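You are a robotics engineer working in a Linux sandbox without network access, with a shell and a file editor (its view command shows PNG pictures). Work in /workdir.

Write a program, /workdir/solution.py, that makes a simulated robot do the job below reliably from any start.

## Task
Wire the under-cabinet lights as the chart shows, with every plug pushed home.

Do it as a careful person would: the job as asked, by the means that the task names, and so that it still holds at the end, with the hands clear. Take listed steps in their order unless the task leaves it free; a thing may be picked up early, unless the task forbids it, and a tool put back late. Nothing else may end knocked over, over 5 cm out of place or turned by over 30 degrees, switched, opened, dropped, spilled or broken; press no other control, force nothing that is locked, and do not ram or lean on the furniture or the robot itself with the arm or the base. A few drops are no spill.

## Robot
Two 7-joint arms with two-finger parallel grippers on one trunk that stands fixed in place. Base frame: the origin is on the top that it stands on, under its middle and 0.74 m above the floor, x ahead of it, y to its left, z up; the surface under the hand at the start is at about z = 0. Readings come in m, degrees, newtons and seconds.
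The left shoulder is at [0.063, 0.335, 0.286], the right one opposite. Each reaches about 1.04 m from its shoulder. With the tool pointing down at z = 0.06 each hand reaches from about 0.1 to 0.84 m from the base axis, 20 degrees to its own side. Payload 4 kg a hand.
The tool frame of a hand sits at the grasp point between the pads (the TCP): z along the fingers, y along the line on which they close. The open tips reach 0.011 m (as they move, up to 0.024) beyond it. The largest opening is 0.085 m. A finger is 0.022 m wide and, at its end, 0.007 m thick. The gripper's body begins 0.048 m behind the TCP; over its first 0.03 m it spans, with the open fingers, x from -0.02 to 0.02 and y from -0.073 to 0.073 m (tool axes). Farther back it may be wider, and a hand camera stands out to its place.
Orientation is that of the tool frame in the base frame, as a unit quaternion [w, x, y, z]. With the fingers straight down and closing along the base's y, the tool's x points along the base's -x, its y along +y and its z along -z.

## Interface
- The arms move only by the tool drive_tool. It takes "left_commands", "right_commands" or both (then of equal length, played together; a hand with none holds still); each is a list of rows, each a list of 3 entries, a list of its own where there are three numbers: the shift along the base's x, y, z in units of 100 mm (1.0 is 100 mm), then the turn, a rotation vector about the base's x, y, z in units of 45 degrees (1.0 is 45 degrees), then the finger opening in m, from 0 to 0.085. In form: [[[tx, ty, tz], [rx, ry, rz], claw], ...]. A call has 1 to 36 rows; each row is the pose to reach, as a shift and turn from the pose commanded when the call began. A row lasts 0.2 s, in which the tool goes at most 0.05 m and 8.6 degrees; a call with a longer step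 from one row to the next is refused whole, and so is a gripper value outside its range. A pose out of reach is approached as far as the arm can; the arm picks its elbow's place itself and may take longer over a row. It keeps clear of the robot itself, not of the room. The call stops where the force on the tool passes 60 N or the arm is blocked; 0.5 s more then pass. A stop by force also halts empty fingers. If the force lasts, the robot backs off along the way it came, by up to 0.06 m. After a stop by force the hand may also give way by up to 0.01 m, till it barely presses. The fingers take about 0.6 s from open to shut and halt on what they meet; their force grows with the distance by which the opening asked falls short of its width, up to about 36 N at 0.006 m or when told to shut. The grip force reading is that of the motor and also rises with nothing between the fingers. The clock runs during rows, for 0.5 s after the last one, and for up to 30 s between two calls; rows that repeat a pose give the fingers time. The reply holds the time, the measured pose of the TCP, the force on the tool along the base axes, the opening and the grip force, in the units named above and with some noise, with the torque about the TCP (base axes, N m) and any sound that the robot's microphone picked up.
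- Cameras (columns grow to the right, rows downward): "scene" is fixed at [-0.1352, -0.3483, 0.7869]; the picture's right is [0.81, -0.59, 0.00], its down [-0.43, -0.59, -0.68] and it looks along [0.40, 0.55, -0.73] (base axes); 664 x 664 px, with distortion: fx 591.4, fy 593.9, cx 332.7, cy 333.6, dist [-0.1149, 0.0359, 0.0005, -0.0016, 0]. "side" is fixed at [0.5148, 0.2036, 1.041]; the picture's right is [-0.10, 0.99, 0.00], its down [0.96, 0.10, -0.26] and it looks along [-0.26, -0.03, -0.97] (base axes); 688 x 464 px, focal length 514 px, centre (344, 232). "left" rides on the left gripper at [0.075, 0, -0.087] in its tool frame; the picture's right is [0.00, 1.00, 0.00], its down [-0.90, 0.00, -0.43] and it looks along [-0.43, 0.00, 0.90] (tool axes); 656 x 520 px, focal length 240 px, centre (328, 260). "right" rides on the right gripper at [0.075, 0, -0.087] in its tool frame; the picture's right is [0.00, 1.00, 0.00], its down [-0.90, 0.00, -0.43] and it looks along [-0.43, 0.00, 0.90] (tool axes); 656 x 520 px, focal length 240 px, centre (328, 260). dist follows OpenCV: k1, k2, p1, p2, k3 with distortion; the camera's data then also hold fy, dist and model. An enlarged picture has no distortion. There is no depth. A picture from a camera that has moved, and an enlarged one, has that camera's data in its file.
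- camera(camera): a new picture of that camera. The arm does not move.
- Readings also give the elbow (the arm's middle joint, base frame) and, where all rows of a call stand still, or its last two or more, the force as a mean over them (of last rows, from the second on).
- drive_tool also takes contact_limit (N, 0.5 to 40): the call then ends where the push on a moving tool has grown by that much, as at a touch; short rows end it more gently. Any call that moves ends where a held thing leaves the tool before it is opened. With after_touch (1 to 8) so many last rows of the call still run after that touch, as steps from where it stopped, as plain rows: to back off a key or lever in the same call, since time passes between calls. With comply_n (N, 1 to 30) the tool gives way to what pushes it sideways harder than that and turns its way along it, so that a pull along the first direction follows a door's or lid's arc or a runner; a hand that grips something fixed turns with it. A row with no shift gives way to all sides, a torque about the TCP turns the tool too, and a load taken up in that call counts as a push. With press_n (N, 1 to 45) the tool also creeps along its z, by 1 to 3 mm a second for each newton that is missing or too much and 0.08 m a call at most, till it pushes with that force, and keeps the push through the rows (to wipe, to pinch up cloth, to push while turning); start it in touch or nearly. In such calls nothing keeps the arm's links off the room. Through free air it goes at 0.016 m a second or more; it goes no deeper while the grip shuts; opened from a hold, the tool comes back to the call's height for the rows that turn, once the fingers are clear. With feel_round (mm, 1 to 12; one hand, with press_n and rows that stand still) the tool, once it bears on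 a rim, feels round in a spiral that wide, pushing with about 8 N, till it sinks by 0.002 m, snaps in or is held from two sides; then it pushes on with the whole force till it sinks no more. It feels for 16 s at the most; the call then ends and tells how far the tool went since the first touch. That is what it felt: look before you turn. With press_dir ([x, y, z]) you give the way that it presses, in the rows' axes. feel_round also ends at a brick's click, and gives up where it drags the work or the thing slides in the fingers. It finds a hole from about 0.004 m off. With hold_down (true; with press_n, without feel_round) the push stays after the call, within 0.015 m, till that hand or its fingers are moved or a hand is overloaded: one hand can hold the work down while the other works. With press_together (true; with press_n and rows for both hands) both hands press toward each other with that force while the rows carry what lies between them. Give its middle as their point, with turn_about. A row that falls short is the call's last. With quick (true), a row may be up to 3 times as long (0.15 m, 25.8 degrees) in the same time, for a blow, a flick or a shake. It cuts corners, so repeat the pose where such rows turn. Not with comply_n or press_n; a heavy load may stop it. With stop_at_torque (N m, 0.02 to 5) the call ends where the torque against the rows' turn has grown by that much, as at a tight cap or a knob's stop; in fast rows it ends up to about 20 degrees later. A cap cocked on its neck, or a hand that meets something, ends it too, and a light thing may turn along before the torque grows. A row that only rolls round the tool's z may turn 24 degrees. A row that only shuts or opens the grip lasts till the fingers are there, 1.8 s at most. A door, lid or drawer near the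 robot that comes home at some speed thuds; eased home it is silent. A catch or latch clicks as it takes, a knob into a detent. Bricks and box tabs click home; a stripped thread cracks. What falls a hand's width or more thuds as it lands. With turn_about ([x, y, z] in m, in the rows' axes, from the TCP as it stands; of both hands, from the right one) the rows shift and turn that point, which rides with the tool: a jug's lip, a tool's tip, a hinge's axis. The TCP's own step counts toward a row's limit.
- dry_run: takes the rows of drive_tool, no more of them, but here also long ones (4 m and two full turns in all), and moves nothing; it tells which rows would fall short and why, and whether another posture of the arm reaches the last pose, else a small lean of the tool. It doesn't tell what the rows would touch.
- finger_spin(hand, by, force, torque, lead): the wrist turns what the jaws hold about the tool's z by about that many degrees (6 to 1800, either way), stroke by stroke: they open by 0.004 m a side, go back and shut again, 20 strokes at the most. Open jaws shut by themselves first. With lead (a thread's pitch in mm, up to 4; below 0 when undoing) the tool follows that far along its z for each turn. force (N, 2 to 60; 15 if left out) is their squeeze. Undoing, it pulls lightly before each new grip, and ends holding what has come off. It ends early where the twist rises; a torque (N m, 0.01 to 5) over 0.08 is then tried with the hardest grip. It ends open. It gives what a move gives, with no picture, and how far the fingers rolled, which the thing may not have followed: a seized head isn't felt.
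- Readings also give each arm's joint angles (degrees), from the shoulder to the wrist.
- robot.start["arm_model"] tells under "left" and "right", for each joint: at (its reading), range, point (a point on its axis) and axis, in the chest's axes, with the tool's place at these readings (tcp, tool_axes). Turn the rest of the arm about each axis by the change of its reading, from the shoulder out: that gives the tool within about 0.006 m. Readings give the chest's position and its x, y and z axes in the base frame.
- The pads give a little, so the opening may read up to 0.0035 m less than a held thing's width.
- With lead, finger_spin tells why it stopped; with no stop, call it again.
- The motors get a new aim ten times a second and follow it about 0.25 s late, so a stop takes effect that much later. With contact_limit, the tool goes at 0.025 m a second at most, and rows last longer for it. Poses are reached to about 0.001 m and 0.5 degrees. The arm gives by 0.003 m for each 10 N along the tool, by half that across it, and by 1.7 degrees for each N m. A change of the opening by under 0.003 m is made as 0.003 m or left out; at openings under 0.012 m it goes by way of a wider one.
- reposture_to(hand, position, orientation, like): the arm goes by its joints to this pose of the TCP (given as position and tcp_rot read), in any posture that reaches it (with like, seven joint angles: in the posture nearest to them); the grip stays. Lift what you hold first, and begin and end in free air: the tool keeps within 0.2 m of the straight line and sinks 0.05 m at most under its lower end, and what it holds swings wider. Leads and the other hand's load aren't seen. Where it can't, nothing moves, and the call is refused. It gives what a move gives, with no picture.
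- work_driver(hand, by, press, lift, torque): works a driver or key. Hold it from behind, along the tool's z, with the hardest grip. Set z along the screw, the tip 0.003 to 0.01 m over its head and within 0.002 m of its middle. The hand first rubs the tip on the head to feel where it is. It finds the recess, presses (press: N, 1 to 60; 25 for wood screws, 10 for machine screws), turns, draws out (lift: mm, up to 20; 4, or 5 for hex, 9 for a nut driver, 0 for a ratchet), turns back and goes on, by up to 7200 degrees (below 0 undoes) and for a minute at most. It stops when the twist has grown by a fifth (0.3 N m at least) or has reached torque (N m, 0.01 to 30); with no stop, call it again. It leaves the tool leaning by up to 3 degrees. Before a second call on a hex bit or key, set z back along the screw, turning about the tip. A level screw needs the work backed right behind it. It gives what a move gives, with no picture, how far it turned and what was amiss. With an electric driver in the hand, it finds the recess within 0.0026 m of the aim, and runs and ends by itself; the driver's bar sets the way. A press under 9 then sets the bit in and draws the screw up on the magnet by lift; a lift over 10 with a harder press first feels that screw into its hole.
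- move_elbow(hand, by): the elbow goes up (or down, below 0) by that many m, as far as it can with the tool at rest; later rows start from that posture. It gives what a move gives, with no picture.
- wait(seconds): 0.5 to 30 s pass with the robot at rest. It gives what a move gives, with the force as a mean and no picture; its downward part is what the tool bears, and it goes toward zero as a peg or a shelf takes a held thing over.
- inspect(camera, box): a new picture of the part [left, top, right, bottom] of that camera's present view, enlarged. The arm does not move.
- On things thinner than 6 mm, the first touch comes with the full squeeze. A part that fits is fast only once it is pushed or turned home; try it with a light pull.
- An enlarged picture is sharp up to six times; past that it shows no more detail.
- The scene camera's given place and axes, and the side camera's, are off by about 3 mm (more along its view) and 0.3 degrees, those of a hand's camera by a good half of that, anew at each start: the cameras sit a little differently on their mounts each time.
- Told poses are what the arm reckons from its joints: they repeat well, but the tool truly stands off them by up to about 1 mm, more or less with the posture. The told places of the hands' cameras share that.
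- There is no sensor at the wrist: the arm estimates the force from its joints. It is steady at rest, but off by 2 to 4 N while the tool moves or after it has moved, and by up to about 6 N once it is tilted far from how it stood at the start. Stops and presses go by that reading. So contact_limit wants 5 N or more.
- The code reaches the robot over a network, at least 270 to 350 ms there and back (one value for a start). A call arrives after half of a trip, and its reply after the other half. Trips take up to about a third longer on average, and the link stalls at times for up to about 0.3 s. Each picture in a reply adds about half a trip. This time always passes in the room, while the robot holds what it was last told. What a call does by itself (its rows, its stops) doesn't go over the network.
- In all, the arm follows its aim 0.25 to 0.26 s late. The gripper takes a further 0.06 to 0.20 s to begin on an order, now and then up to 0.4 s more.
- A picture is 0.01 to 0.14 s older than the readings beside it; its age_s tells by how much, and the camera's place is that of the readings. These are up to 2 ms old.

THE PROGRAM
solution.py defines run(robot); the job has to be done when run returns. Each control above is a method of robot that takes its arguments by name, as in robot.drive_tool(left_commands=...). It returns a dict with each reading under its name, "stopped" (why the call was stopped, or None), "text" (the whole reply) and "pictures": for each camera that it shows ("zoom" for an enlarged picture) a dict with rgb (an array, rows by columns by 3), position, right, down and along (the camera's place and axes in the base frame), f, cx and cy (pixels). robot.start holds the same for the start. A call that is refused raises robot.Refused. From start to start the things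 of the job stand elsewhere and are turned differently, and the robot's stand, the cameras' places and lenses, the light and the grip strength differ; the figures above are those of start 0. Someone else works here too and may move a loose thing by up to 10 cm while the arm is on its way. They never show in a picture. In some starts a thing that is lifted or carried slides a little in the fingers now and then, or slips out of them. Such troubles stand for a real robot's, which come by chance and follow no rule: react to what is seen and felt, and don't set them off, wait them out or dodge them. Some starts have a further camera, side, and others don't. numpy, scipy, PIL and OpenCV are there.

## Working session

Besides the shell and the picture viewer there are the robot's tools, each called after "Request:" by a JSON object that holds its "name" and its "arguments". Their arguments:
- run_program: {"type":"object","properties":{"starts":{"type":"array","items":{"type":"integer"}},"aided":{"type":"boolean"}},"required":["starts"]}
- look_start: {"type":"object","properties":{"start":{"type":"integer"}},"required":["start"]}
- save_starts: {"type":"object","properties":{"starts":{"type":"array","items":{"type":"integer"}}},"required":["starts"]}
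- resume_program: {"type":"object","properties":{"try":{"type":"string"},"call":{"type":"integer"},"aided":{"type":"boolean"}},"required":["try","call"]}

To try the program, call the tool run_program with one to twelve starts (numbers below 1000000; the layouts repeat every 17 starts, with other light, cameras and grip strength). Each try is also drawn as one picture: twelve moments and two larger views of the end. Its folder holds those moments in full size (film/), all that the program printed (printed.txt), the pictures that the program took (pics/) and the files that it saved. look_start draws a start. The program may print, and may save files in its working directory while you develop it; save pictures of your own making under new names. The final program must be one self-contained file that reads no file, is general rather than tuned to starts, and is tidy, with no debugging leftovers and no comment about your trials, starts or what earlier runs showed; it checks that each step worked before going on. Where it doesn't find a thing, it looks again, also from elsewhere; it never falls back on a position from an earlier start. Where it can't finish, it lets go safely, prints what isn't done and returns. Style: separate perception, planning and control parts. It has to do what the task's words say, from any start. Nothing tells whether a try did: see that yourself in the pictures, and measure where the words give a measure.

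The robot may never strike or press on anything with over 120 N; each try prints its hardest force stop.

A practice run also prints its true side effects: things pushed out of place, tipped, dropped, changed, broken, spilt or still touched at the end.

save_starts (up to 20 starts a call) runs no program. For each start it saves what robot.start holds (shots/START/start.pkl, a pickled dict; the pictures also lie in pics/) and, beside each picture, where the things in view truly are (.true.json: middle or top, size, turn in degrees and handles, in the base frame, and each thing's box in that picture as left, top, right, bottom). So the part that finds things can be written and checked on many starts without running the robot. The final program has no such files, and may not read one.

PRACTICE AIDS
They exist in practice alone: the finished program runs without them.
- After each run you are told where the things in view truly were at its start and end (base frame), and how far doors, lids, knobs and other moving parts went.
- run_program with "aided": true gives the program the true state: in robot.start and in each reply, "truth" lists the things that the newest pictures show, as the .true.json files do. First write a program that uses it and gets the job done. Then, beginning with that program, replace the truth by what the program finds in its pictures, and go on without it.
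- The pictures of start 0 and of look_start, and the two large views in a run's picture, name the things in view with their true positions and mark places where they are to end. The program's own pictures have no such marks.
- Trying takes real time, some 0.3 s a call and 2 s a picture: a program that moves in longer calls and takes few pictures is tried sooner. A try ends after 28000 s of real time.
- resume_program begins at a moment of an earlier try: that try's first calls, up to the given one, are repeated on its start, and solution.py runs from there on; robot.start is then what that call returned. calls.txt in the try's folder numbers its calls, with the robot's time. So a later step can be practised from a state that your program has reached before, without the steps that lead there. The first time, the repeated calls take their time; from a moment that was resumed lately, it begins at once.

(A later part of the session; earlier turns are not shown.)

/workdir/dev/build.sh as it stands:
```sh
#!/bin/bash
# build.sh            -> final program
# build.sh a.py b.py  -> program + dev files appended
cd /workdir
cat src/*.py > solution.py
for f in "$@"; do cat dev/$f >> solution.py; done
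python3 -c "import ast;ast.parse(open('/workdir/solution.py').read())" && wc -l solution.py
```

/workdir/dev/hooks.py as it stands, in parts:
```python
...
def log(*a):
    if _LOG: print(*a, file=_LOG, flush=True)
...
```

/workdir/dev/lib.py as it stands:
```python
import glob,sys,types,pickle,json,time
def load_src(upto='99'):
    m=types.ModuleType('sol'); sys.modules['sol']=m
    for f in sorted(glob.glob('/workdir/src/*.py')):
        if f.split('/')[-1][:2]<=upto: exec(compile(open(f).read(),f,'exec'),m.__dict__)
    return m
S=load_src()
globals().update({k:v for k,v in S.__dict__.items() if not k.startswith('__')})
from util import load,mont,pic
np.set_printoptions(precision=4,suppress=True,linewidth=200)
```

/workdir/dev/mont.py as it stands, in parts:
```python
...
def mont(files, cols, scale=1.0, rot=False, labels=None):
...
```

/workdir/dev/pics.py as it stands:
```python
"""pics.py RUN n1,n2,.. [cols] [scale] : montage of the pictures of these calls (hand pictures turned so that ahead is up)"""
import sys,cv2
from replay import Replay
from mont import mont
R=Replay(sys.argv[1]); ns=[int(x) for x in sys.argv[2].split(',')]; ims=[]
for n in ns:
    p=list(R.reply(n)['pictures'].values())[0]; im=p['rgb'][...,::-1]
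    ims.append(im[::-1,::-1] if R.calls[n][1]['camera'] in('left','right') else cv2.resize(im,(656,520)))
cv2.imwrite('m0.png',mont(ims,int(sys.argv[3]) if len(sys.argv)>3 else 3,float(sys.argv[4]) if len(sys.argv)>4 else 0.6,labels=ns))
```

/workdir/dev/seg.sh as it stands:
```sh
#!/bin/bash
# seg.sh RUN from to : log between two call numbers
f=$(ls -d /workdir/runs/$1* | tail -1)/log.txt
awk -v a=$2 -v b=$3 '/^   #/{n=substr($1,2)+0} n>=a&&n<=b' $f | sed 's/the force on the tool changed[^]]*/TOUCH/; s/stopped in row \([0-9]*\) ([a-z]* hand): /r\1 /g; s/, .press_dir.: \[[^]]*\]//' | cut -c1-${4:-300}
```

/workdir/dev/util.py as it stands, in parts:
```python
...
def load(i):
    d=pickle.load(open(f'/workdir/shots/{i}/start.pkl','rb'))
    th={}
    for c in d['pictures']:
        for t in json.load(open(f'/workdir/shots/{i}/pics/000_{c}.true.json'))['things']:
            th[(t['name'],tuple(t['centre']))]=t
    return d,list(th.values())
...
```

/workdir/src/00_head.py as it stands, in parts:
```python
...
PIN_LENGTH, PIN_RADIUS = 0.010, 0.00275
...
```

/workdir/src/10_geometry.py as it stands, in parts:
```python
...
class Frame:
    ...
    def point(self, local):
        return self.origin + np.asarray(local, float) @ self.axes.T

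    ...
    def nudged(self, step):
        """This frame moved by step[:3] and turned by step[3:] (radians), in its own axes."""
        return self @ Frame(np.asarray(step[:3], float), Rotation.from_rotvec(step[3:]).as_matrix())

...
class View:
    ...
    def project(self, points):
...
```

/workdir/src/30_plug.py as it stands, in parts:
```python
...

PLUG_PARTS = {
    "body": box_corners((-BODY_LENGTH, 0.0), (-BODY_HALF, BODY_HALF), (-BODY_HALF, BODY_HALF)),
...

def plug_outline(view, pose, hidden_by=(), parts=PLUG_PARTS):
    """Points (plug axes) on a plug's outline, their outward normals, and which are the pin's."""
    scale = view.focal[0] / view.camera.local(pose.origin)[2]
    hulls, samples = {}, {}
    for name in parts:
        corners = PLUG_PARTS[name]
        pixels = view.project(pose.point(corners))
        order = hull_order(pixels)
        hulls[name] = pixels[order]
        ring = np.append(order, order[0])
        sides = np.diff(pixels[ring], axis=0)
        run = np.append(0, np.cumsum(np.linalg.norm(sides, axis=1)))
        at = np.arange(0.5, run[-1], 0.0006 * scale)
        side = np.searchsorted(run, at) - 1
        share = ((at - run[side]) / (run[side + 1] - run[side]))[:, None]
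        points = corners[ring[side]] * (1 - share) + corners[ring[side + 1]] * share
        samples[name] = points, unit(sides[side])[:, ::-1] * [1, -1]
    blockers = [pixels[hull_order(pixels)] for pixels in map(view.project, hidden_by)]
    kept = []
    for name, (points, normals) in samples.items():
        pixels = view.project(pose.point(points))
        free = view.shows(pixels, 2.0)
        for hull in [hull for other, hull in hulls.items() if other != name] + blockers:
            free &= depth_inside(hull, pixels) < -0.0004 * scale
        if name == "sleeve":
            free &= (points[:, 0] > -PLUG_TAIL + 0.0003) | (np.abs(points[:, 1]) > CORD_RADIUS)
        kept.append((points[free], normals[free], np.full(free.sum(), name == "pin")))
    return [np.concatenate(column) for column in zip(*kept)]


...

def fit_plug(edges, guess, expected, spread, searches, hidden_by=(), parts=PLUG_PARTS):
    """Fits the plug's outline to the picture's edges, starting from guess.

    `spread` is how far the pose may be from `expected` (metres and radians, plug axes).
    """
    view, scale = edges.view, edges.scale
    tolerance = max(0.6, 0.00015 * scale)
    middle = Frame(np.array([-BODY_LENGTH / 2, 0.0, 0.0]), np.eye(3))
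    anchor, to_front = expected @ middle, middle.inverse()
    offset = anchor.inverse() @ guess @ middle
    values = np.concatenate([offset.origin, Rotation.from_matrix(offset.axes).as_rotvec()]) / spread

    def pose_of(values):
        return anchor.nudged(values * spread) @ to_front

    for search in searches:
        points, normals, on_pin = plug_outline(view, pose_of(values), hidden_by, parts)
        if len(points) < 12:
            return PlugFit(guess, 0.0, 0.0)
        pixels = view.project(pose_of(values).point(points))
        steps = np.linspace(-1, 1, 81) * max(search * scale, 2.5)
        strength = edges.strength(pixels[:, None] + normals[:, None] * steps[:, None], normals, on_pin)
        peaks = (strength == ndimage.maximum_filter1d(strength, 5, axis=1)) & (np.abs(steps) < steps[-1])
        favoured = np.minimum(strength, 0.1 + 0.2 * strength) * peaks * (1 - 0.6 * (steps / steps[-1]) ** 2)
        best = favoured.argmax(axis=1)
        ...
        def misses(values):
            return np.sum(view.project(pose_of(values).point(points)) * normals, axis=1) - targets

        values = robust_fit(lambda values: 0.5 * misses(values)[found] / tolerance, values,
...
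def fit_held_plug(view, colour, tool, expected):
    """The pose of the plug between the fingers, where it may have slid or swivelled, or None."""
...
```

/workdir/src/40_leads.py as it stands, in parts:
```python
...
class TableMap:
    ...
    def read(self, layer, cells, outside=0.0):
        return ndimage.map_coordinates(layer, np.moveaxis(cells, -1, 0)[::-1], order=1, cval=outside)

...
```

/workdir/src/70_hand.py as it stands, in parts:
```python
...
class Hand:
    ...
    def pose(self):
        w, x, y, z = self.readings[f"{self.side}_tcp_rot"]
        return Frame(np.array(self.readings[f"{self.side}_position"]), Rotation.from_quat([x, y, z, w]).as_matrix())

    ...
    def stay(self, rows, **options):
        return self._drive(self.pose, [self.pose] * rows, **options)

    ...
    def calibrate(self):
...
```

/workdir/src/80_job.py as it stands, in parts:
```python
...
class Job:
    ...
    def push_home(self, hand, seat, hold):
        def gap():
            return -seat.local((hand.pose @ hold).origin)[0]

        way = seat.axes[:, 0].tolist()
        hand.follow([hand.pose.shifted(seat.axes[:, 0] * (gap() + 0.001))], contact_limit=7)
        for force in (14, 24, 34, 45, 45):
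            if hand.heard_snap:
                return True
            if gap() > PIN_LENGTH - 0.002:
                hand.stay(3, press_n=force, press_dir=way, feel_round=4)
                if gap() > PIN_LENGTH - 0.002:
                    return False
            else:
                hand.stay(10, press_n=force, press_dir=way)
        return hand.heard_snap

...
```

```bash
cd /workdir; python3 - <<'E'
import re
p='src/30_plug.py'; s=open(p).read()
s=s.replace('''def plug_outline(view, pose, hidden_by=(), parts=PLUG_PARTS):''','''def plug_outline(view, pose, hidden_by):''')
s=s.replace('''    for name in parts:
        corners = PLUG_PARTS[name]
''','''    for name, corners in PLUG_PARTS.items():
''')
s=s.replace('''def fit_plug(edges, guess, expected, spread, searches, hidden_by=(), parts=PLUG_PARTS):
    """Fits the plug's outline to the picture's edges, starting from guess.

    `spread` is how far the pose may be from `expected` (metres and radians, plug axes).
    """''','''def fit_plug(edges, guess, expected, spread, searches, hidden_by=()):
    """Fits the plug's outline to the picture's edges, starting from guess.

    `spread` is how far the pose may be from `expected` (metres and radians, plug axes).
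    Glare widens or narrows the outline all round, so that is fitted along with the pose.
    """''')
s=s.replace('''    values = np.concatenate([offset.origin, Rotation.from_matrix(offset.axes).as_rotvec()]) / spread

    def pose_of(values):
        return anchor.nudged(values * spread) @ to_front
''','''    values = np.append(np.concatenate([offset.origin, Rotation.from_matrix(offset.axes).as_rotvec()]) / spread, 0.0)

    def pose_of(values):
        return anchor.nudged(values[:6] * spread) @ to_front
''')
s=s.replace("plug_outline(view, pose_of(values), hidden_by, parts)","plug_outline(view, pose_of(values), hidden_by)")
s=s.replace('''            return np.sum(view.project(pose_of(values).point(points)) * normals, axis=1) - targets
''','''            glare = values[6] * GLARE * ~on_pin
            return np.sum(view.project(pose_of(values).point(points)) * normals, axis=1) + glare - targets
''')
s=s.replace('''PLUG_PARTS = {''','''GLARE = 0.5  # pixels
PLUG_PARTS = {''')
open(p,'w').write(s)
E
dev/build.sh hooks.py spies.py; cd dev; python3 replay.py 008; grep -E "^(finger_room|fit_held)" replay.txt | cut -c1-200
```

```text
1628 solution.py
finger_room [0.0s] b[0.386 0.487]h-10 0.002 err [-0.3415  1.4312 -0.0666] dh 1.4
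finger_room [0.0s] b[0.375 0.432]h-11 0.002 err [-0.61    1.0534 -0.1924] dh 0.1
finger_room [0.0s] b[0.376 0.432]h-11 0.002 err [0.3756 1.5045 0.1734] dh -0.1
fit_held_plug [0.2s] match 0.68 0.95 moved [0.2825 0.5234 0.1116] [0.  0.  0.2] err [ 1.3857  1.8303 -0.091 ] dh 0.3
finger_room [0.0s] b[0.388 0.483]h18 0.002 err [1.6689 0.7376 0.1255] dh 0.3
finger_room [0.0s] b[0.388 0.483]h18 0.002 err [ 1.8347  0.9684 -0.067 ] dh -0.3
fit_held_plug [0.0s] match 0.78 0.91 moved [-0.0115  0.2687  0.8387] [-0.1  0.1  1.9] err [0.8934 1.2868 0.2303] dh 0.4
finger_room [0.0s] b[0.316 0.237]h6 0.002 err [ 1.1165  0.6039 -0.1186] dh 0.9
finger_room [0.0s] b[0.321 0.181]h5 0.002 err [ 0.8307 -0.2044 -0.1714] dh -0.6
finger_room [0.0s] b[0.321 0.181]h6 0.002 err [ 1.136  -0.4154 -0.0254] dh -0.4
fit_held_plug [0.0s] match 1.00 0.95 moved [0.4864 0.2042 0.1165] [ 0.2  0.  -0.7] err [ 2.0927  0.5523 -0.2589] dh 0.0
finger_room [0.0s] b[0.317 0.237]h15 0.002 err [ 1.1056 -0.4423 -0.1563] dh 0.4
finger_room [0.0s] b[0.318 0.237]h15 0.002 err [ 1.5688 -0.042   0.1188] dh 0.1
fit_held_plug [0.0s] match 0.72 0.93 moved [ 0.2473  0.4331 -0.1513] [ 0.3  0.1 -1.2] err [1.8077 0.5883 0.1471] dh 0.3
finger_room [0.0s] w[0.359 0.114]h-13 0.0048 err [2.2229 0.3277 0.0065] dh -0.5
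finger_room [0.0s] w[0.347 0.059]h-12 0.002 err [ 1.195  -0.7846 -0.1421] dh -0.4
finger_room [0.0s] w[0.347 0.059]h-12 0.002 err [ 1.1561 -0.5106  0.3071] dh -0.2
fit_held_plug [0.0s] match 0.97 0.97 moved [0.1296 0.6224 0.0142] [ 0.5 -0.2 -1.3] err [1.9941 0.1929 0.4965] dh 0.6
finger_room [0.0s] w[0.358 0.114]h10 0.002 err [-0.3308  1.1824 -0.1648] dh 8.3
finger_room [0.0s] w[0.36  0.114]h2 None err [ 1.9202 -0.3143  0.0707] dh -0.5
finger_room [0.0s] w[0.359 0.115]h9 0.002 err [1.4254 1.5418 0.0504] dh 7.4
finger_room [0.0s] w[0.271 0.056]h47 0.002 err [ 0.001  -1.4391 -0.2158] dh -0.6
finger_room [0.0s] w[0.27  0.057]h48 0.002 err [ 0.483  -0.7024  0.1794] dh -0.2
fit_held_plug [0.0s] match 0.86 0.94 moved [0.1941 0.3756 0.088 ] [ 0.5 -0.2 -1.3] err [ 1.2556  0.1909 -0.1865] dh 0.3
finger_room [0.0s] w[0.308 0.01 ]h-5 0.0048 err [ 0.3971 -0.3409 -0.0875] dh -0.2
finger_room [0.0s] w[ 0.283 -0.074]h-16 0.002 err [ 1.1493 -0.7059 -0.1156] dh -1.3
finger_room [0.0s] w[ 0.283 -0.073]h-15 0.002 err [0.9548 0.2609 0.1785] dh -0.3
fit_held_plug [0.0s] match 1.00 0.89 moved [-0.3083  0.5679  0.4146] [ 0.4 -0.1  0. ] err [ 1.0176 -0.231   0.0464] dh 0.6
finger_room [0.0s] w[0.315 0.015]h26 0.0048 err [ 0.8772 -0.5234 -0.1823] dh -0.1
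finger_room [0.0s] w[0.315 0.015]h26 0.0048 err [ 1.1899 -0.1629  0.2368] dh -0.4
fit_held_plug [0.0s] match 1.00 0.95 moved [1.2569 0.157  0.3799] [ 0.2 -0.1 -0.4] err [ 0.7083 -0.3903  0.9898] dh 0.1
finger_room [0.0s] w[ 0.299 -0.155]h-21 0.002 err [ 1.2851 -1.4691 -0.1642] dh -0.5
finger_room [0.0s] w[ 0.277 -0.207]h-24 0.002 err [ 1.4317 -1.2762 -0.1805] dh -0.8
finger_room [0.0s] w[ 0.278 -0.205]h-23 0.002 err [ 1.3268  0.1918 -0.0443] dh 0.2
fit_held_plug [0.0s] match 0.88 0.95 moved [-0.5455  0.3601  0.8917] [ 0.2 -0.1  1.6] err [ 1.3925 -0.3454  0.9522] dh 0.6
finger_room [0.0s] w[ 0.317 -0.15 ]h13 0.002 err [ 0.9408 -2.1638 -0.1997] dh -0.3
finger_room [0.0s] w[ 0.317 -0.149]h13 0.002 err [ 1.3174 -1.0844  0.0166] dh 0.4
fit_held_plug [0.0s] match 0.95 0.89 moved [-0.0183  0.0247  0.5129] [ 0.1 -0.1  1.1] err [ 1.5441 -0.4765  0.6485] dh 0.1
```

```bash
cd /workdir; python3 - <<'E'
p='src/80_job.py'; s=open(p).read()
s=s.replace('''                return True
            if gap() > PIN_LENGTH - 0.002:
                hand.stay(3, press_n=force, press_dir=way, feel_round=4)
                if gap() > PIN_LENGTH - 0.002:
                    return False
            else:
                hand.stay(10, press_n=force, press_dir=way)
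''','''                return True
            hand.stay(10, press_n=force, press_dir=way)
            if gap() > PIN_LENGTH - 0.002:
                hand.stay(3, press_n=force, press_dir=way, feel_round=4)
                if gap() > PIN_LENGTH - 0.002:
                    return False
''')
open(p,'w').write(s)
E
dev/build.sh hooks.py spies.py
```

```text
1627 solution.py
```

Request:
{"name": "run_program", "arguments": {"starts": [9,8,3,13], "aided": true}}

```text
start 9: the program ran to its end; ended at 499 s after 264 calls; force stops 0; side effects: none; picture: runs/009_start9/film.png
truly, at the start (base frame, m): black link lead middle [0.305, -0.205, 0.002]; black plug middle [0.258, -0.104, 0.006], turned 10.0 degrees; black plug middle [0.314, -0.094, 0.006], turned 10.0 degrees; black link lead middle [0.356, -0.082, 0.002]; black plug middle [0.381, 0.027, 0.006], turned -28.0 degrees; black plug middle [0.43, 0.001, 0.006], turned -28.0 degrees; white link lead middle [0.575, -0.07, 0.002]; white plug middle [0.523, 0.029, 0.006], turned 13.0 degrees; white plug middle [0.578, 0.041, 0.006], turned 12.0 degrees; white link lead middle [0.647, -0.097, 0.004]; white plug middle [0.66, 0.014, 0.006], turned -21.0 degrees; white plug middle [0.712, -0.006, 0.006], turned -21.0 degrees; white link lead middle [0.963, -0.094, 0.002]; white plug middle [0.919, 0.009, 0.006], turned 8.0 degrees; white plug middle [0.974, 0.017, 0.006], turned 8.0 degrees; wiring chart middle [0.562, 0.33, 0.133], turned -1.0 degrees
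truly, at the end (base frame, m): black link lead middle [0.323, -0.034, 0.012]; black plug middle [0.28, 0.074, 0.031], turned 0.0 degrees; black plug middle [0.361, 0.073, 0.03], turned 0.0 degrees; black link lead middle [0.491, -0.034, 0.013]; black plug middle [0.399, 0.073, 0.031], turned 0.0 degrees; black plug middle [0.583, 0.073, 0.031], turned -1.0 degrees; white link lead middle [0.6, -0.03, 0.012]; white plug middle [0.495, 0.074, 0.031], turned 1.0 degrees; white plug middle [0.697, 0.074, 0.031], turned -1.0 degrees; white link lead middle [0.706, -0.033, 0.014]; white plug middle [0.621, 0.074, 0.031], turned 0.0 degrees; white plug middle [0.8, 0.074, 0.031], turned 0.0 degrees; white link lead middle [0.782, -0.026, 0.018]; white plug middle [0.659, 0.074, 0.031], turned 0.0 degrees; white plug middle [0.915, 0.074, 0.031], turned 0.0 degrees; wiring chart middle [0.562, 0.33, 0.133], turned -1.0 degrees

start 8: the program ran to its end; ended at 425 s after 217 calls; force stops 0; side effects: none; picture: runs/009_start8/film.png
truly, at the start (base frame, m): black link lead middle [0.258, 0.132, 0.006]; black plug middle [0.346, 0.19, 0.006], turned -58.0 degrees; black plug middle [0.375, 0.143, 0.006], turned -58.0 degrees; black link lead middle [0.218, 0.096, 0.002]; black plug middle [0.329, 0.097, 0.006], turned -104.0 degrees; black plug middle [0.316, 0.043, 0.006], turned -104.0 degrees; white link lead middle [0.231, -0.222, 0.003]; white plug middle [0.311, -0.144, 0.006], turned -60.0 degrees; white plug middle [0.339, -0.193, 0.006], turned -61.0 degrees; white link lead middle [0.269, -0.311, 0.003]; white plug middle [0.375, -0.279, 0.006], turned -85.0 degrees; white plug middle [0.38, -0.335, 0.006], turned -86.0 degrees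; white link lead middle [0.195, -0.449, 0.002]; white plug middle [0.3, -0.414, 0.006], turned -86.0 degrees; white plug middle [0.304, -0.47, 0.006], turned -86.0 degrees; cable clip carton middle [0.7, -0.59, 0.035], turned -85.0 degrees
truly, at the end (base frame, m): black link lead middle [0.319, 0.205, 0.017]; black plug middle [0.424, 0.22, 0.031], turned -90.0 degrees; black plug middle [0.424, 0.139, 0.031], turned -90.0 degrees; black link lead middle [0.318, 0.01, 0.012]; black plug middle [0.424, 0.101, 0.031], turned -90.0 degrees; black plug middle [0.424, -0.083, 0.031], turned -90.0 degrees; white link lead middle [0.327, -0.066, 0.012]; white plug middle [0.424, 0.005, 0.031], turned -90.0 degrees; white plug middle [0.424, -0.197, 0.031], turned -90.0 degrees; white link lead middle [0.32, -0.197, 0.012]; white plug middle [0.424, -0.121, 0.031], turned -90.0 degrees; white plug middle [0.424, -0.3, 0.031], turned -90.0 degrees; white link lead middle [0.325, -0.289, 0.012]; white plug middle [0.424, -0.159, 0.031], turned -90.0 degrees; white plug middle [0.424, -0.415, 0.031], turned -90.0 degrees; wiring chart middle [0.676, -0.019, 0.133], turned -91.0 degrees

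start 3: the program ran to its end; ended at 371 s after 207 calls; force stops 0; side effects: none; picture: runs/009_start3/film.png
truly, at the start (base frame, m): black link lead middle [0.263, 0.399, 0.002]; black plug middle [0.369, 0.364, 0.006], turned -123.0 degrees; black plug middle [0.339, 0.317, 0.006], turned -123.0 degrees; black link lead middle [0.224, 0.153, 0.002]; black plug middle [0.334, 0.142, 0.006], turned -110.0 degrees; black plug middle [0.315, 0.089, 0.006], turned -110.0 degrees; white link lead middle [0.252, -0.024, 0.002]; white plug middle [0.344, 0.038, 0.006], turned -71.0 degrees; white plug middle [0.363, -0.014, 0.006], turned -71.0 degrees; white link lead middle [0.25, -0.221, 0.002]; white plug middle [0.358, -0.165, 0.006], turned -74.0 degrees; white plug middle [0.373, -0.219, 0.006], turned -74.0 degrees; white link lead middle [0.199, -0.36, 0.002]; white plug middle [0.274, -0.278, 0.006], turned -57.0 degrees; white plug middle [0.305, -0.325, 0.006], turned -57.0 degrees; wiring chart middle [0.662, 0.022, 0.133], turned -90.0 degrees
truly, at the end (base frame, m): black link lead middle [0.316, 0.276, 0.014]; black plug middle [0.424, 0.32, 0.031], turned -90.0 degrees; black plug middle [0.424, 0.239, 0.031], turned -90.0 degrees; black link lead middle [0.318, 0.111, 0.014]; black plug middle [0.424, 0.201, 0.031], turned -90.0 degrees; black plug middle [0.424, 0.017, 0.031], turned -90.0 degrees; white link lead middle [0.318, 0.0, 0.012]; white plug middle [0.424, 0.105, 0.031], turned -90.0 degrees; white plug middle [0.424, -0.097, 0.031], turned -90.0 degrees; white link lead middle [0.309, -0.106, 0.013]; white plug middle [0.424, -0.021, 0.031], turned -90.0 degrees; white plug middle [0.424, -0.2,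 0.031], turned -90.0 degrees; white link lead middle [0.324, -0.184, 0.015]; white plug middle [0.424, -0.059, 0.031], turned -90.0 degrees; white plug middle [0.423, -0.315, 0.031], turned -90.0 degrees; cable clip carton middle [0.7, -0.49, 0.035], turned -85.0 degrees

start 13: the program ran to its end; ended at 441 s after 230 calls; force stops 0; side effects: none; picture: runs/009_start13/film.png
truly, at the start (base frame, m): black link lead middle [0.283, 0.35, 0.002]; black plug middle [0.352, 0.437, 0.006], turned -53.0 degrees; black plug middle [0.386, 0.392, 0.006], turned -53.0 degrees; black link lead middle [0.279, 0.3, 0.004]; black plug middle [0.381, 0.255, 0.006], turned -130.0 degrees; black plug middle [0.346, 0.21, 0.006], turned -126.0 degrees; white link lead middle [0.22, 0.023, 0.002]; white plug middle [0.331, 0.034, 0.006], turned -99.0 degrees; white plug middle [0.323, -0.021, 0.006], turned -99.0 degrees; white link lead middle [0.24, -0.125, 0.002]; white plug middle [0.338, -0.072, 0.006], turned -76.0 degrees; white plug middle [0.351, -0.127, 0.006], turned -76.0 degrees; white link lead middle [0.213, -0.291, 0.002]; white plug middle [0.322, -0.268, 0.006], turned -93.0 degrees; white plug middle [0.32, -0.324, 0.006], turned -93.0 degrees; wiring chart middle [0.677, 0.027, 0.133], turned -87.0 degrees
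truly, at the end (base frame, m): black link lead middle [0.317, 0.331, 0.011]; black plug middle [0.424, 0.37, 0.031], turned -90.0 degrees; black plug middle [0.424, 0.289, 0.031], turned -89.0 degrees; black link lead middle [0.317, 0.16, 0.013]; black plug middle [0.424, 0.251, 0.031], turned -90.0 degrees; black plug middle [0.424, 0.067, 0.031], turned -90.0 degrees; white link lead middle [0.319, 0.054, 0.012]; white plug middle [0.424, 0.155, 0.031], turned -90.0 degrees; white plug middle [0.424, -0.047, 0.031], turned -91.0 degrees; white link lead middle [0.317, -0.063, 0.013]; white plug middle [0.423, 0.029, 0.031], turned -90.0 degrees; white plug middle [0.423, -0.15, 0.031], turned -90.0 degrees; white link lead middle [0.324, -0.134, 0.014]; white plug middle [0.424, -0.009, 0.031], turned -90.0 degrees; white plug middle [0.423, -0.265, 0.031], turned -90.0 degrees; cable clip carton middle [0.7, -0.44, 0.035], turned -85.0 degrees
```

```bash
cd /workdir; cat > dev/sum.sh <<'E'
#!/bin/bash
# sum.sh RUNPREFIX : notable events
for d in /workdir/runs/$1*; do echo "== $(basename $d)"; grep -E "raised|REFUSED|Traceback|Error|plan_tug|feel_round|out of reach|heard: [^s]|left the|slid|stopped in row.*(60 N|block)|push_home.*False|calibrate.*False|fit_held_plug.*none|^NOTE" $d/log.txt | sed 's/the force on the tool changed[^]]*/TOUCH/; s/stopped in row \([0-9]*\) ([a-z]* hand): /r\1 /g; s/, .press_dir.: \[[^]]*\]//' | cut -c1-${2:-220}; echo "snaps: $(grep 'heard: snap' $d/log.txt | grep -o "press_n': [0-9]*" | cut -d' ' -f2 | tr '\n' ' ') min certainty: $(grep '^survey' $d/log.txt | grep -o ' c[0-9]*' | tr -d ' c' | sort -n | head -3 | tr '\n' ' ')"; done
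E
chmod +x dev/sum.sh; dev/sum.sh 009
```

```text
== 009_start13
plan_tug [0.2s] b[0.351 0.232]h-11 left at [0.2383 0.3002 0.0018] h182 pitch 20 open 0.016 shift [-0.0492 -0.1835  0.    ] cost 4.0
plan_tug [0.2s] b[0.34  0.211]h-5 left at [0.2995 0.2127 0.0018] h203 pitch 20 open 0.016 shift [-0.0483 -0.0129  0.    ] cost 1.4
snaps: 14 24 24 24 24 34 24 24 24 14  min certainty: 25 25 26 
== 009_start3
snaps: 24 24 24 14 14 24 14 14 24 14  min certainty: 26 26 36 
== 009_start8
snaps: 24 24 14 14 24 24 24 24 24 24  min certainty: 28 28 33 
== 009_start9
plan_tug [0.2s] w[0.578 0.037]h102 left at [ 0.6391 -0.0519  0.0018] h99 pitch 0 open 0.016 shift [-0.2078 -0.12    0.    ] cost 4.0
plan_tug [0.2s] w[0.921 0.005]h97 right at [ 0.9153 -0.0555  0.0018] h217 pitch -35 open 0.022 shift [-0.2598 -0.15    0.    ] cost 11.2
plan_tug [0.3s] w[0.977 0.014]h96 right at [ 0.9257 -0.1504  0.0018] h175 pitch -35 open 0.022 shift [-0.2898  0.0776  0.    ] cost 65.9
plan_tug [0.1s] w[ 0.624 -0.053]h84 right at [ 0.6216 -0.0937  0.0018] h111 pitch 0 open 0.016 shift [ 0.0181 -0.0676  0.    ] cost 1.3
   #251 t480.0 r 10 {'press_n': 14} [0.8994 0.0566 0.049 ] [ 89.3 -39.1   6.9] F [0.4, -3.2, 0.3] w 0.012 j7 -119.5 ['right hand out of reach, approached as far as the arm can: row 1 (row 1: joint 4 at its end (1 is at t
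   #252 t481.1 r 10 {'press_n': 24} [0.8994 0.0566 0.049 ] [ 89.3 -39.1   6.9] F [0.5, -3.2, 0.3] w 0.012 j7 -119.5 ['right hand out of reach, approached as far as the arm can: row 1 (row 1: joint 4 at its end (1 is at t
   #253 t482.1 r 10 {'press_n': 34} [0.8994 0.0566 0.049 ] [ 89.3 -39.1   6.9] F [0.5, -3.1, 0.4] w 0.012 j7 -119.5 ['right hand out of reach, approached as far as the arm can: row 1 (row 1: joint 4 at its end (1 is at t
   #254 t483.1 r 10 {'press_n': 45} [0.8994 0.0566 0.049 ] [ 89.3 -39.1   6.9] F [0.4, -3.3, 0.4] w 0.012 j7 -119.5 ['right hand out of reach, approached as far as the arm can: row 1 (row 1: joint 4 at its end (1 is at t
   #255 t484.2 r 10 {'press_n': 45} [0.8994 0.0566 0.049 ] [ 89.3 -39.1   6.9] F [0.5, -3.2, 0.3] w 0.012 j7 -119.5 ['right hand out of reach, approached as far as the arm can: row 1 (row 1: joint 4 at its end (1 is at t
push_home [0.0s] False at [-4.3115  0.6761  0.4612]
snaps: 14 14 14 24 14 14 14 14 14 14  min certainty: 7 7 18 
```

View /workdir/runs/009_start9/film.png

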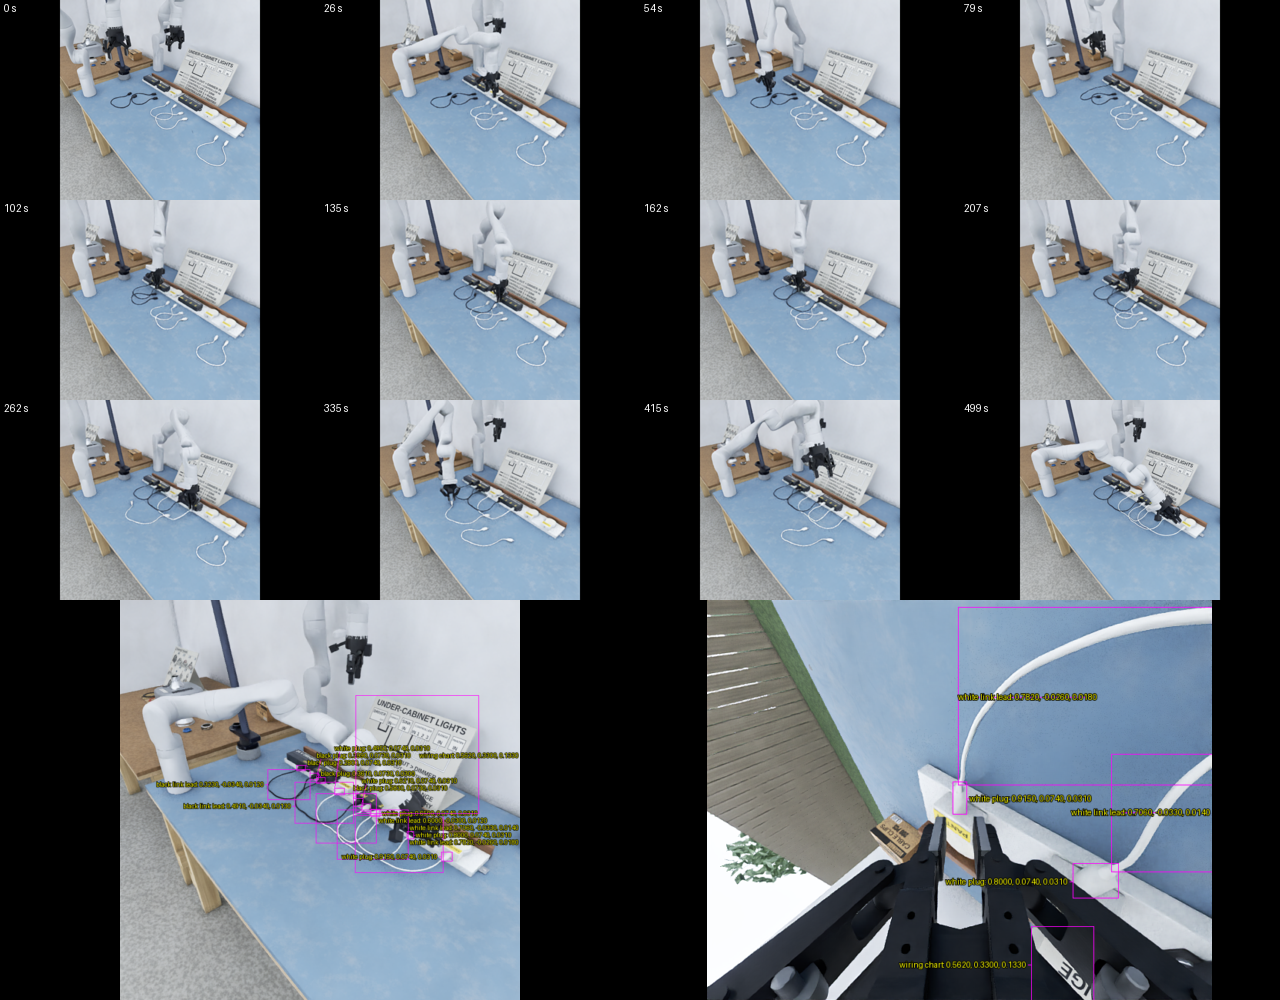

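```bash
cd /workdir; dev/seg.sh 009_start9 236 265 420; python3 - <<'E'
import pickle
c=pickle.load(open('/workdir/runs/009_start9/rec.pkl','rb'))
print(c[251][2]['text'])
for n in (248,249,250,251,259,260,261,262): print(n,c[n][2].get('right_joint angles'),c[n][2].get('right_elbow'))
m=c[0][2]['arm_model']['right']; print(m['range'])
E
```

```text
   #236 t452.0 r 4  [0.6477 0.0724 0.0958] [ 90.1 -10.   -2.2] F [0.2, 0.3, -0.2] w 0.0188 j7 -103.5 
   #237 t454.4 r 8  [ 0.7098 -0.0552  0.3008] [ 90.  -22.3   0.2] F [0.6, 0.0, -0.9] w 0.0853 j7 -87.8 
   #238 pic59 inspect {'camera': 'right', 'box': [0, 0, 370, 293]}
   #239 pic60 inspect {'camera': 'right', 'box': [286, 0, 656, 293]}
survey [1.5s] y=-0.20 w[ 0.836 -0.109]h14>CONTROLLER 2 c151
finger_room [0.0s] w[ 0.836 -0.109]h14 0.002 err [ 1.0312  0.6889 -0.1361] dh -0.9
plan_transfer [0.0s] right w[ 0.836 -0.109]h14 -> PANTRY pitch 22 roll 0 seat -39 cost 7.2
   #240 t461.2 r 17  [ 0.8051 -0.1173  0.0838] [14.4  0.1 20.3] F [-0.3, 0.1, -0.6] w 0.0853 j7 -153.5 
   #241 pic61 inspect {'camera': 'right', 'box': [256, 198, 401, 313]}
finger_room [0.0s] w[ 0.836 -0.11 ]h15 0.002 err [1.4522 0.4053 0.2101] dh 0.1
   #242 t463.7 r 5  [ 0.8165 -0.1145  0.0468] [14.9  0.1 23.5] F [0.6, -0.8, 1.0] w 0.0192 j7 -149.4 
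   #243 t465.6 r 3 {'contact_limit': 9} [ 0.8244 -0.113   0.0283] [15.4 -0.  23.5] F [0.2, 0.3, 0.3] w 0.0192 j7 -150.2 
   #244 t467.3 r 3  [ 0.8243 -0.1129  0.0283] [15.4 -0.  23.5] F [0.2, 0.4, 0.3] w 0.012 j7 -150.2 
   #245 t471.8 r 18  [ 0.9026 -0.0019  0.0523] [ 89.8 -39.6  22.6] F [1.4, -0.3, 0.9] w 0.012 j7 -62.6 
   #246 t473.0 r 2  [ 0.9    -0.0023  0.0468] [ 90.6 -38.7  21.3] F [0.9, 0.3, 1.8] w 0.012 j7 -64.7 
   #247 pic62 inspect {'camera': 'right', 'box': [246, 250, 407, 378]}
sight_sockets [0.0s] ['PANTRY'] of ['PANTRY'] miss [0.6399 0.0016]
fit_held_plug [0.2s] match 0.52 0.57 moved [ 2.4378 -0.0377  6.5797] [ 0.3 -0.2 15.9] err [ 5.3831 -0.203   3.0731] dh 10.5
   #248 t475.8 r 4  [0.9001 0.0471 0.0486] [ 89.8 -38.6   6.3] F [0.3, 0.2, -0.1] w 0.012 j7 -113.8 
   #249 t477.0 r 2  [0.9015 0.0488 0.0497] [ 89.5 -39.    7. ] F [-0.1, -0.1, -0.3] w 0.012 j7 -113.6 
   #250 t478.9 r 1 {'contact_limit': 7} [0.8994 0.0566 0.049 ] [ 89.3 -39.1   6.9] F [0.3, -3.1, 0.4] w 0.012 j7 -119.5 
   #251 t480.0 r 10 {'press_n': 14} [0.8994 0.0566 0.049 ] [ 89.3 -39.1   6.9] F [0.4, -3.2, 0.3] w 0.012 j7 -119.5 ['right hand out of reach, approached as far as the arm can: row 1 (row 1: joint 4 at its end (1 is at the shoulder); short by 0.0 m and 0.0 degrees)']
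   #252 t481.1 r 10 {'press_n': 24} [0.8994 0.0566 0.049 ] [ 89.3 -39.1   6.9] F [0.5, -3.2, 0.3] w 0.012 j7 -119.5 ['right hand out of reach, approached as far as the arm can: row 1 (row 1: joint 4 at its end (1 is at the shoulder); short by 0.0 m and 0.0 degrees)']
   #253 t482.1 r 10 {'press_n': 34} [0.8994 0.0566 0.049 ] [ 89.3 -39.1   6.9] F [0.5, -3.1, 0.4] w 0.012 j7 -119.5 ['right hand out of reach, approached as far as the arm can: row 1 (row 1: joint 4 at its end (1 is at the shoulder); short by 0.0 m and 0.0 degrees)']
   #254 t483.1 r 10 {'press_n': 45} [0.8994 0.0566 0.049 ] [ 89.3 -39.1   6.9] F [0.4, -3.3, 0.4] w 0.012 j7 -119.5 ['right hand out of reach, approached as far as the arm can: row 1 (row 1: joint 4 at its end (1 is at the shoulder); short by 0.0 m and 0.0 degrees)']
   #255 t484.2 r 10 {'press_n': 45} [0.8994 0.0566 0.049 ] [ 89.3 -39.1   6.9] F [0.5, -3.2, 0.3] w 0.012 j7 -119.5 ['right hand out of reach, approached as far as the arm can: row 1 (row 1: joint 4 at its end (1 is at the shoulder); short by 0.0 m and 0.0 degrees)']
push_home [0.0s] False at [-4.3115  0.6761  0.4612]
   #256 t485.8 r 4  [0.8998 0.0044 0.0501] [ 90.1 -38.5   6.3] F [0.6, 0.9, 0.6] w 0.012 j7 -96.2 
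   #257 pic63 inspect {'camera': 'right', 'box': [233, 251, 423, 401]}
sight_sockets [0.0s] ['PANTRY'] of ['PANTRY'] miss [0.7815 0.0092]
fit_held_plug [0.2s] match 0.94 0.78 moved [-5.4909  0.1286 -5.0019] [ -0.1   0.2 -16.9] err [0.3169 0.1689 0.4409] dh -10.3
   #258 t488.1 r 4  [0.9013 0.0452 0.0488] [ 89.5 -39.2  23.4] F [0.3, 0.1, 1.6] w 0.012 j7 -72.4 
   #259 t489.3 r 2  [0.9015 0.0459 0.0482] [ 90.3 -38.9  23. ] F [1.1, 0.1, 0.4] w 0.012 j7 -73.0 
   #260 t490.6 r 1 {'contact_limit': 7} [0.9014 0.0491 0.0488] [ 90.3 -39.   22.9] F [0.4, -0.1, 1.0] w 0.012 j7 -73.6 ["r1 TOUCH]
   #261 t493.4 r 10 {'press_n': 14} [0.9014 0.0585 0.0488] [ 90.3 -38.5  22.4] F [-12.2, -14.2, 5.2] w 0.012 j7 -78.5 ['heard: snap']
push_home [0.0s] True at [-0.738  -0.2508 -0.2146]
   #262 t495.4 r 6 {'press_n': 3} [0.9013 0.0584 0.0486] [ 90.3 -38.8  22.7] F [-1.7, -2.8, 1.2] w 0.012 j7 -76.9 
   #263 t497.1 r 3  [0.9012 0.0613 0.0485] [ 90.3 -38.8  22.7] F [0.9, -0.1, 0.5] w 0.0188 j7 -77.6 
   #264 t498.9 r 5  [0.8751 0.0439 0.0808] [ 90.3 -38.9  22.8] F [1.1, 0.5, 0.5] w 0.0188 j7 -65.9 
cpu 41.778506102
time: 480.0
left_position: [0.3255, 0.2884, 0.3401]
left_tcp_rot: [-0.003, -0.261, 0.965, -0.001]
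left_force: [-1.2, 0.0, 1.3]
left_ft_torque: [-0.03, -0.24, -0.09]
left_gripper_width: 0.0853
left_finger_force: 0.1
left_joint angles: [-11.1, -5.1, -17.3, 104.9, -1.8, 80.3, 143.9]
left_elbow: [0.02, 0.3278, 0.7051]
right_position: [0.8994, 0.0566, 0.049]
right_tcp_rot: [-0.275, 0.675, -0.655, 0.198]
right_force: [0.4, -3.2, 0.3]
right_ft_torque: [-0.02, -0.12, 0.0]
right_gripper_width: 0.012
right_finger_force: 31.3
right_joint angles: [-151.9, -88.8, -92.6, 1.2, -74.1, 53.5, -119.5]
right_elbow: [0.4248, -0.1213, 0.2881]
right hand out of reach, approached as far as the arm can: row 1 (row 1: joint 4 at its end (1 is at the shoulder); short by 0.0 m and 0.0 degrees)
right joints allow a turn about the tool's z of: [50.0, -290.0]
chest position: [-0.0001, -0.0002, 0.2859]
chest axes: [[1.0, 0.0, 0.0], [0.0, 1.0, 0.0], [0.0, 0.0, 1.0]]
248 [-149.9, -88.6, -93.0, 7.5, -77.0, 53.0, -113.8] [0.4181, -0.109, 0.2902]
249 [-149.7, -88.6, -93.1, 7.9, -77.2, 52.5, -113.6] [0.4171, -0.108, 0.2899]
250 [-151.8, -88.8, -92.6, 1.2, -74.1, 53.5, -119.5] [0.4248, -0.1213, 0.2881]
251 [-151.9, -88.8, -92.6, 1.2, -74.1, 53.5, -119.5] [0.4248, -0.1213, 0.2881]
259 [-148.9, -85.8, -111.4, 28.9, -97.7, 47.2, -73.0] [0.4121, -0.1009, 0.3109]
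260 [-148.8, -85.9, -111.2, 28.5, -97.4, 47.1, -73.6] [0.4119, -0.0999, 0.3102]
261 [-149.3, -86.5, -109.7, 24.8, -95.3, 47.3, -78.5] [0.4139, -0.103, 0.306]
262 [-149.0, -86.4, -110.2, 25.9, -96.1, 46.9, -76.9] [0.4131, -0.101, 0.306]
[[-175.0, 175.0], [-126.0, 126.0], [-175.0, 175.0], [2.0, 145.0], [-175.0, 175.0], [-117.0, 117.0], [-175.0, 175.0]]
```

```bash
cd /workdir/dev; cat t_held.py t_h3.py mont.py; python3 pics.py 009_start9 247,257 2 1.0
```

```text
from lib import *
from replay import Replay
from t_plan import true_pose
def tool_of(r,h):
    q=r[h+'_tcp_rot']; return Frame(np.array(r[h+'_position']),Rotation.from_quat([*q[1:],q[0]]).as_matrix())
def overlay(view,poses,sc=2,hidden=()):
    im=cv2.resize(view.rgb[...,::-1],None,fx=sc,fy=sc,interpolation=cv2.INTER_CUBIC)
    for pose,col in zip(poses,[(0,255,0),(0,0,255),(255,0,0)]):
        pts,n,pin=plug_outline(view,pose,hidden)
        for q in (view.project(pose.point(pts))+0.5)*sc-0.5: cv2.circle(im,tuple(np.int32(np.round(q))),1,col,-1)
    return im
if __name__=='__main__':
    R=Replay('007'); r=R.reply(36); v=View.of(r['pictures']['zoom'])
    T=min((true_pose(t) for t in r['truth'] if 'plug' in t['name']),key=lambda p:-p.origin[2]); print([t for t in r['truth'] if 'plug' in t['name']])
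    r2=R.reply(30); v2=View.of(r2['pictures']['zoom'])
    cv2.imwrite('m0.png',np.hstack([overlay(v,[])[::-1,::-1][:,300:1012],overlay(v2,[])[::-1,::-1][:,300:1012]]))
from t_held import *
D=pickle.load(open('h2.pkl','rb')); view,tool,exp=D['view'],D['tool'],D['exp']
fit=fit_held_plug(view,'black',tool,exp); print(fit.body_match,fit.end_match,exp.local(fit.pose.origin)*1000,turn_angles(exp.axes.T@fit.pose.axes))
e=EdgeImage(view,'black',exp.origin); hid=finger_blocks(tool,0.012)
f2=fit_plug(e,exp,exp,np.array([0.006,0.0007,0.005,0.01,0.2,0.01]),(0.003,0.002,0.001,0.0005),hid); print(f2.body_match,f2.end_match,exp.local(f2.pose.origin)*1000,turn_angles(exp.axes.T@f2.pose.axes))
f3=fit_lying_plug(EdgeImage(D['v2'],'black',D['p2'].origin),D['p2']); print(f3.match,f3.pose.origin)
def crop(v,poses,c,hidden=()):
    im=overlay(v,poses,4,hidden); x,y=np.int32((v.project(c)+0.5)*4); return im[max(y-560,0):y+560,x-240:x+240][::-1,::-1]
cv2.imwrite('m0.png',mont([crop(view,[fit.pose],exp.point([-0.015,0,0]),hid),crop(view,[f2.pose],exp.point([-0.015,0,0]),hid),crop(D['v2'],[f3.pose],f3.pose.point([-0.015,0,0]))],3,0.75))
import sys, cv2, numpy as np
def mont(files, cols, scale=1.0, rot=False, labels=None):
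    ims=[]
    for i,f in enumerate(files):
        im=cv2.imread(f) if isinstance(f,str) else f
        if rot: im=im[::-1,::-1].copy()
        if scale!=1: im=cv2.resize(im,None,fx=scale,fy=scale,interpolation=cv2.INTER_AREA if scale<1 else cv2.INTER_CUBIC)
        im=im.copy()
        if labels: cv2.putText(im,str(labels[i]),(4,18),cv2.FONT_HERSHEY_SIMPLEX,0.6,(0,0,255),2)
        ims.append(im)
    H=max(i.shape[0] for i in ims); W=max(i.shape[1] for i in ims)
    rows=(len(ims)+cols-1)//cols
    out=np.zeros((rows*H,cols*W,3),np.uint8)
    for k,im in enumerate(ims):
        r,c=divmod(k,cols); out[r*H:r*H+im.shape[0],c*W:c*W+im.shape[1]]=im
    return out
```

View /workdir/dev/m0.png

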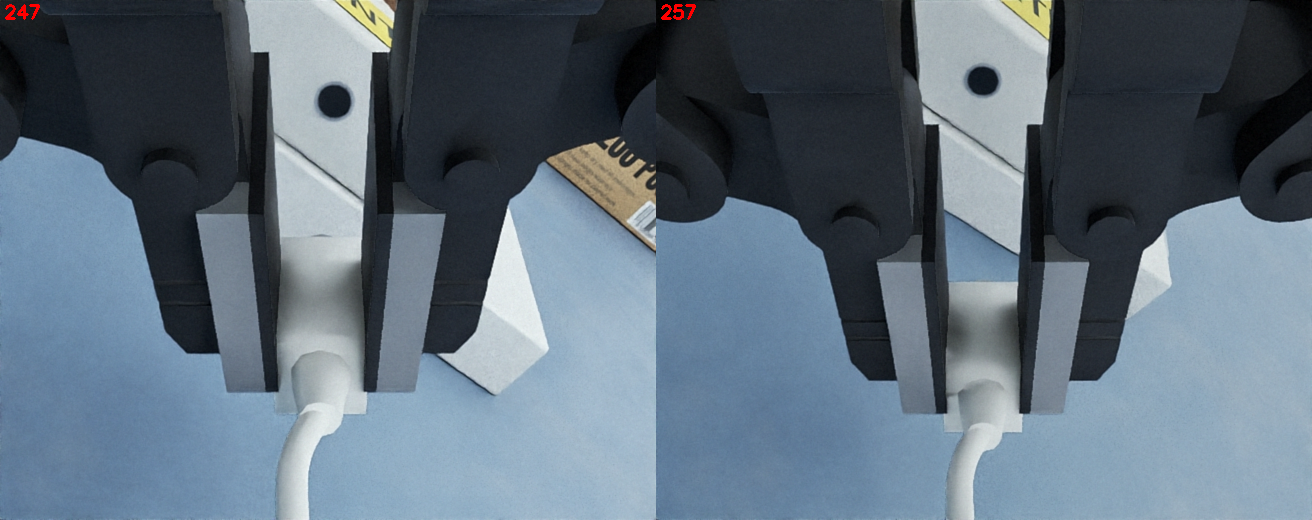

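```bash
cd /workdir/dev; ls ../shots/0 ../shots/0/pics; python3 - <<'E'
from mont import mont
import cv2,json,glob
cv2.imwrite('m0.png',mont([glob.glob(f'../shots/{i}/pics/*scene.png')[0] for i in range(17)],6,0.36,labels=list(range(17))))
for i in range(17):
    seen={}
    for f in glob.glob(f'../shots/{i}/pics/*.true.json'):
        t=json.load(open(f)); t=t if isinstance(t,list) else t.get('things',t)
        for x in t:
            if 'chart' in x['name']: seen[f.split('_')[-1][:-10]]=x
    print(i,list(seen),[ (v.get('centre'),v.get('yaw'),v.get('size')) for v in seen.values()][:1])
E
```

```text
../shots/0:
pics
start.pkl

../shots/0/pics:
000_left.json
000_left.png
000_left.true.json
000_right.json
000_right.png
000_right.true.json
000_scene.json
000_scene.png
000_scene.true.json
000_side.json
000_side.png
000_side.true.json
0 ['side', 'scene', 'right', 'left'] [([0.676, 0.106, 0.133], -92.0, [0.42, 0.193, 0.265])]
1 ['side', 'scene', 'right', 'left'] [([0.672, 0.017, 0.133], -89.0, [0.42, 0.193, 0.265])]
2 ['side', 'scene', 'right', 'left'] [([0.625, 0.0, 0.133], -92.0, [0.42, 0.193, 0.265])]
3 ['side', 'scene', 'right', 'left'] [([0.662, 0.022, 0.133], -90.0, [0.42, 0.193, 0.265])]
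4 ['side', 'scene', 'right', 'left'] [([0.618, 0.047, 0.133], -90.0, [0.42, 0.193, 0.265])]
5 ['side', 'scene', 'right', 'left'] [([0.668, 0.046, 0.133], -88.0, [0.42, 0.193, 0.265])]
6 ['side', 'scene', 'right', 'left'] [([0.666, -0.1, 0.133], -92.0, [0.42, 0.193, 0.265])]
7 ['side', 'scene', 'right', 'left'] [([0.619, 0.059, 0.133], -92.0, [0.42, 0.193, 0.265])]
8 [] []
9 ['side', 'scene', 'right', 'left'] [([0.562, 0.33, 0.133], -1.0, [0.42, 0.193, 0.265])]
10 ['side', 'scene', 'right', 'left'] [([0.572, 0.329, 0.133], -1.0, [0.42, 0.193, 0.265])]
11 ['side', 'scene', 'right', 'left'] [([0.558, 0.321, 0.133], 1.0, [0.42, 0.193, 0.265])]
12 ['side', 'scene', 'right', 'left'] [([0.668, -0.02, 0.133], -88.0, [0.42, 0.193, 0.265])]
13 ['side', 'scene', 'right', 'left'] [([0.677, 0.027, 0.133], -87.0, [0.42, 0.193, 0.265])]
14 ['side', 'scene', 'right', 'left'] [([0.667, 0.134, 0.133], -92.0, [0.42, 0.193, 0.265])]
15 ['side', 'scene', 'right', 'left'] [([0.661, 0.097, 0.133], -91.0, [0.42, 0.193, 0.265])]
16 ['side', 'scene', 'right', 'left'] [([0.634, -0.02, 0.133], -91.0, [0.42, 0.193, 0.265])]
```

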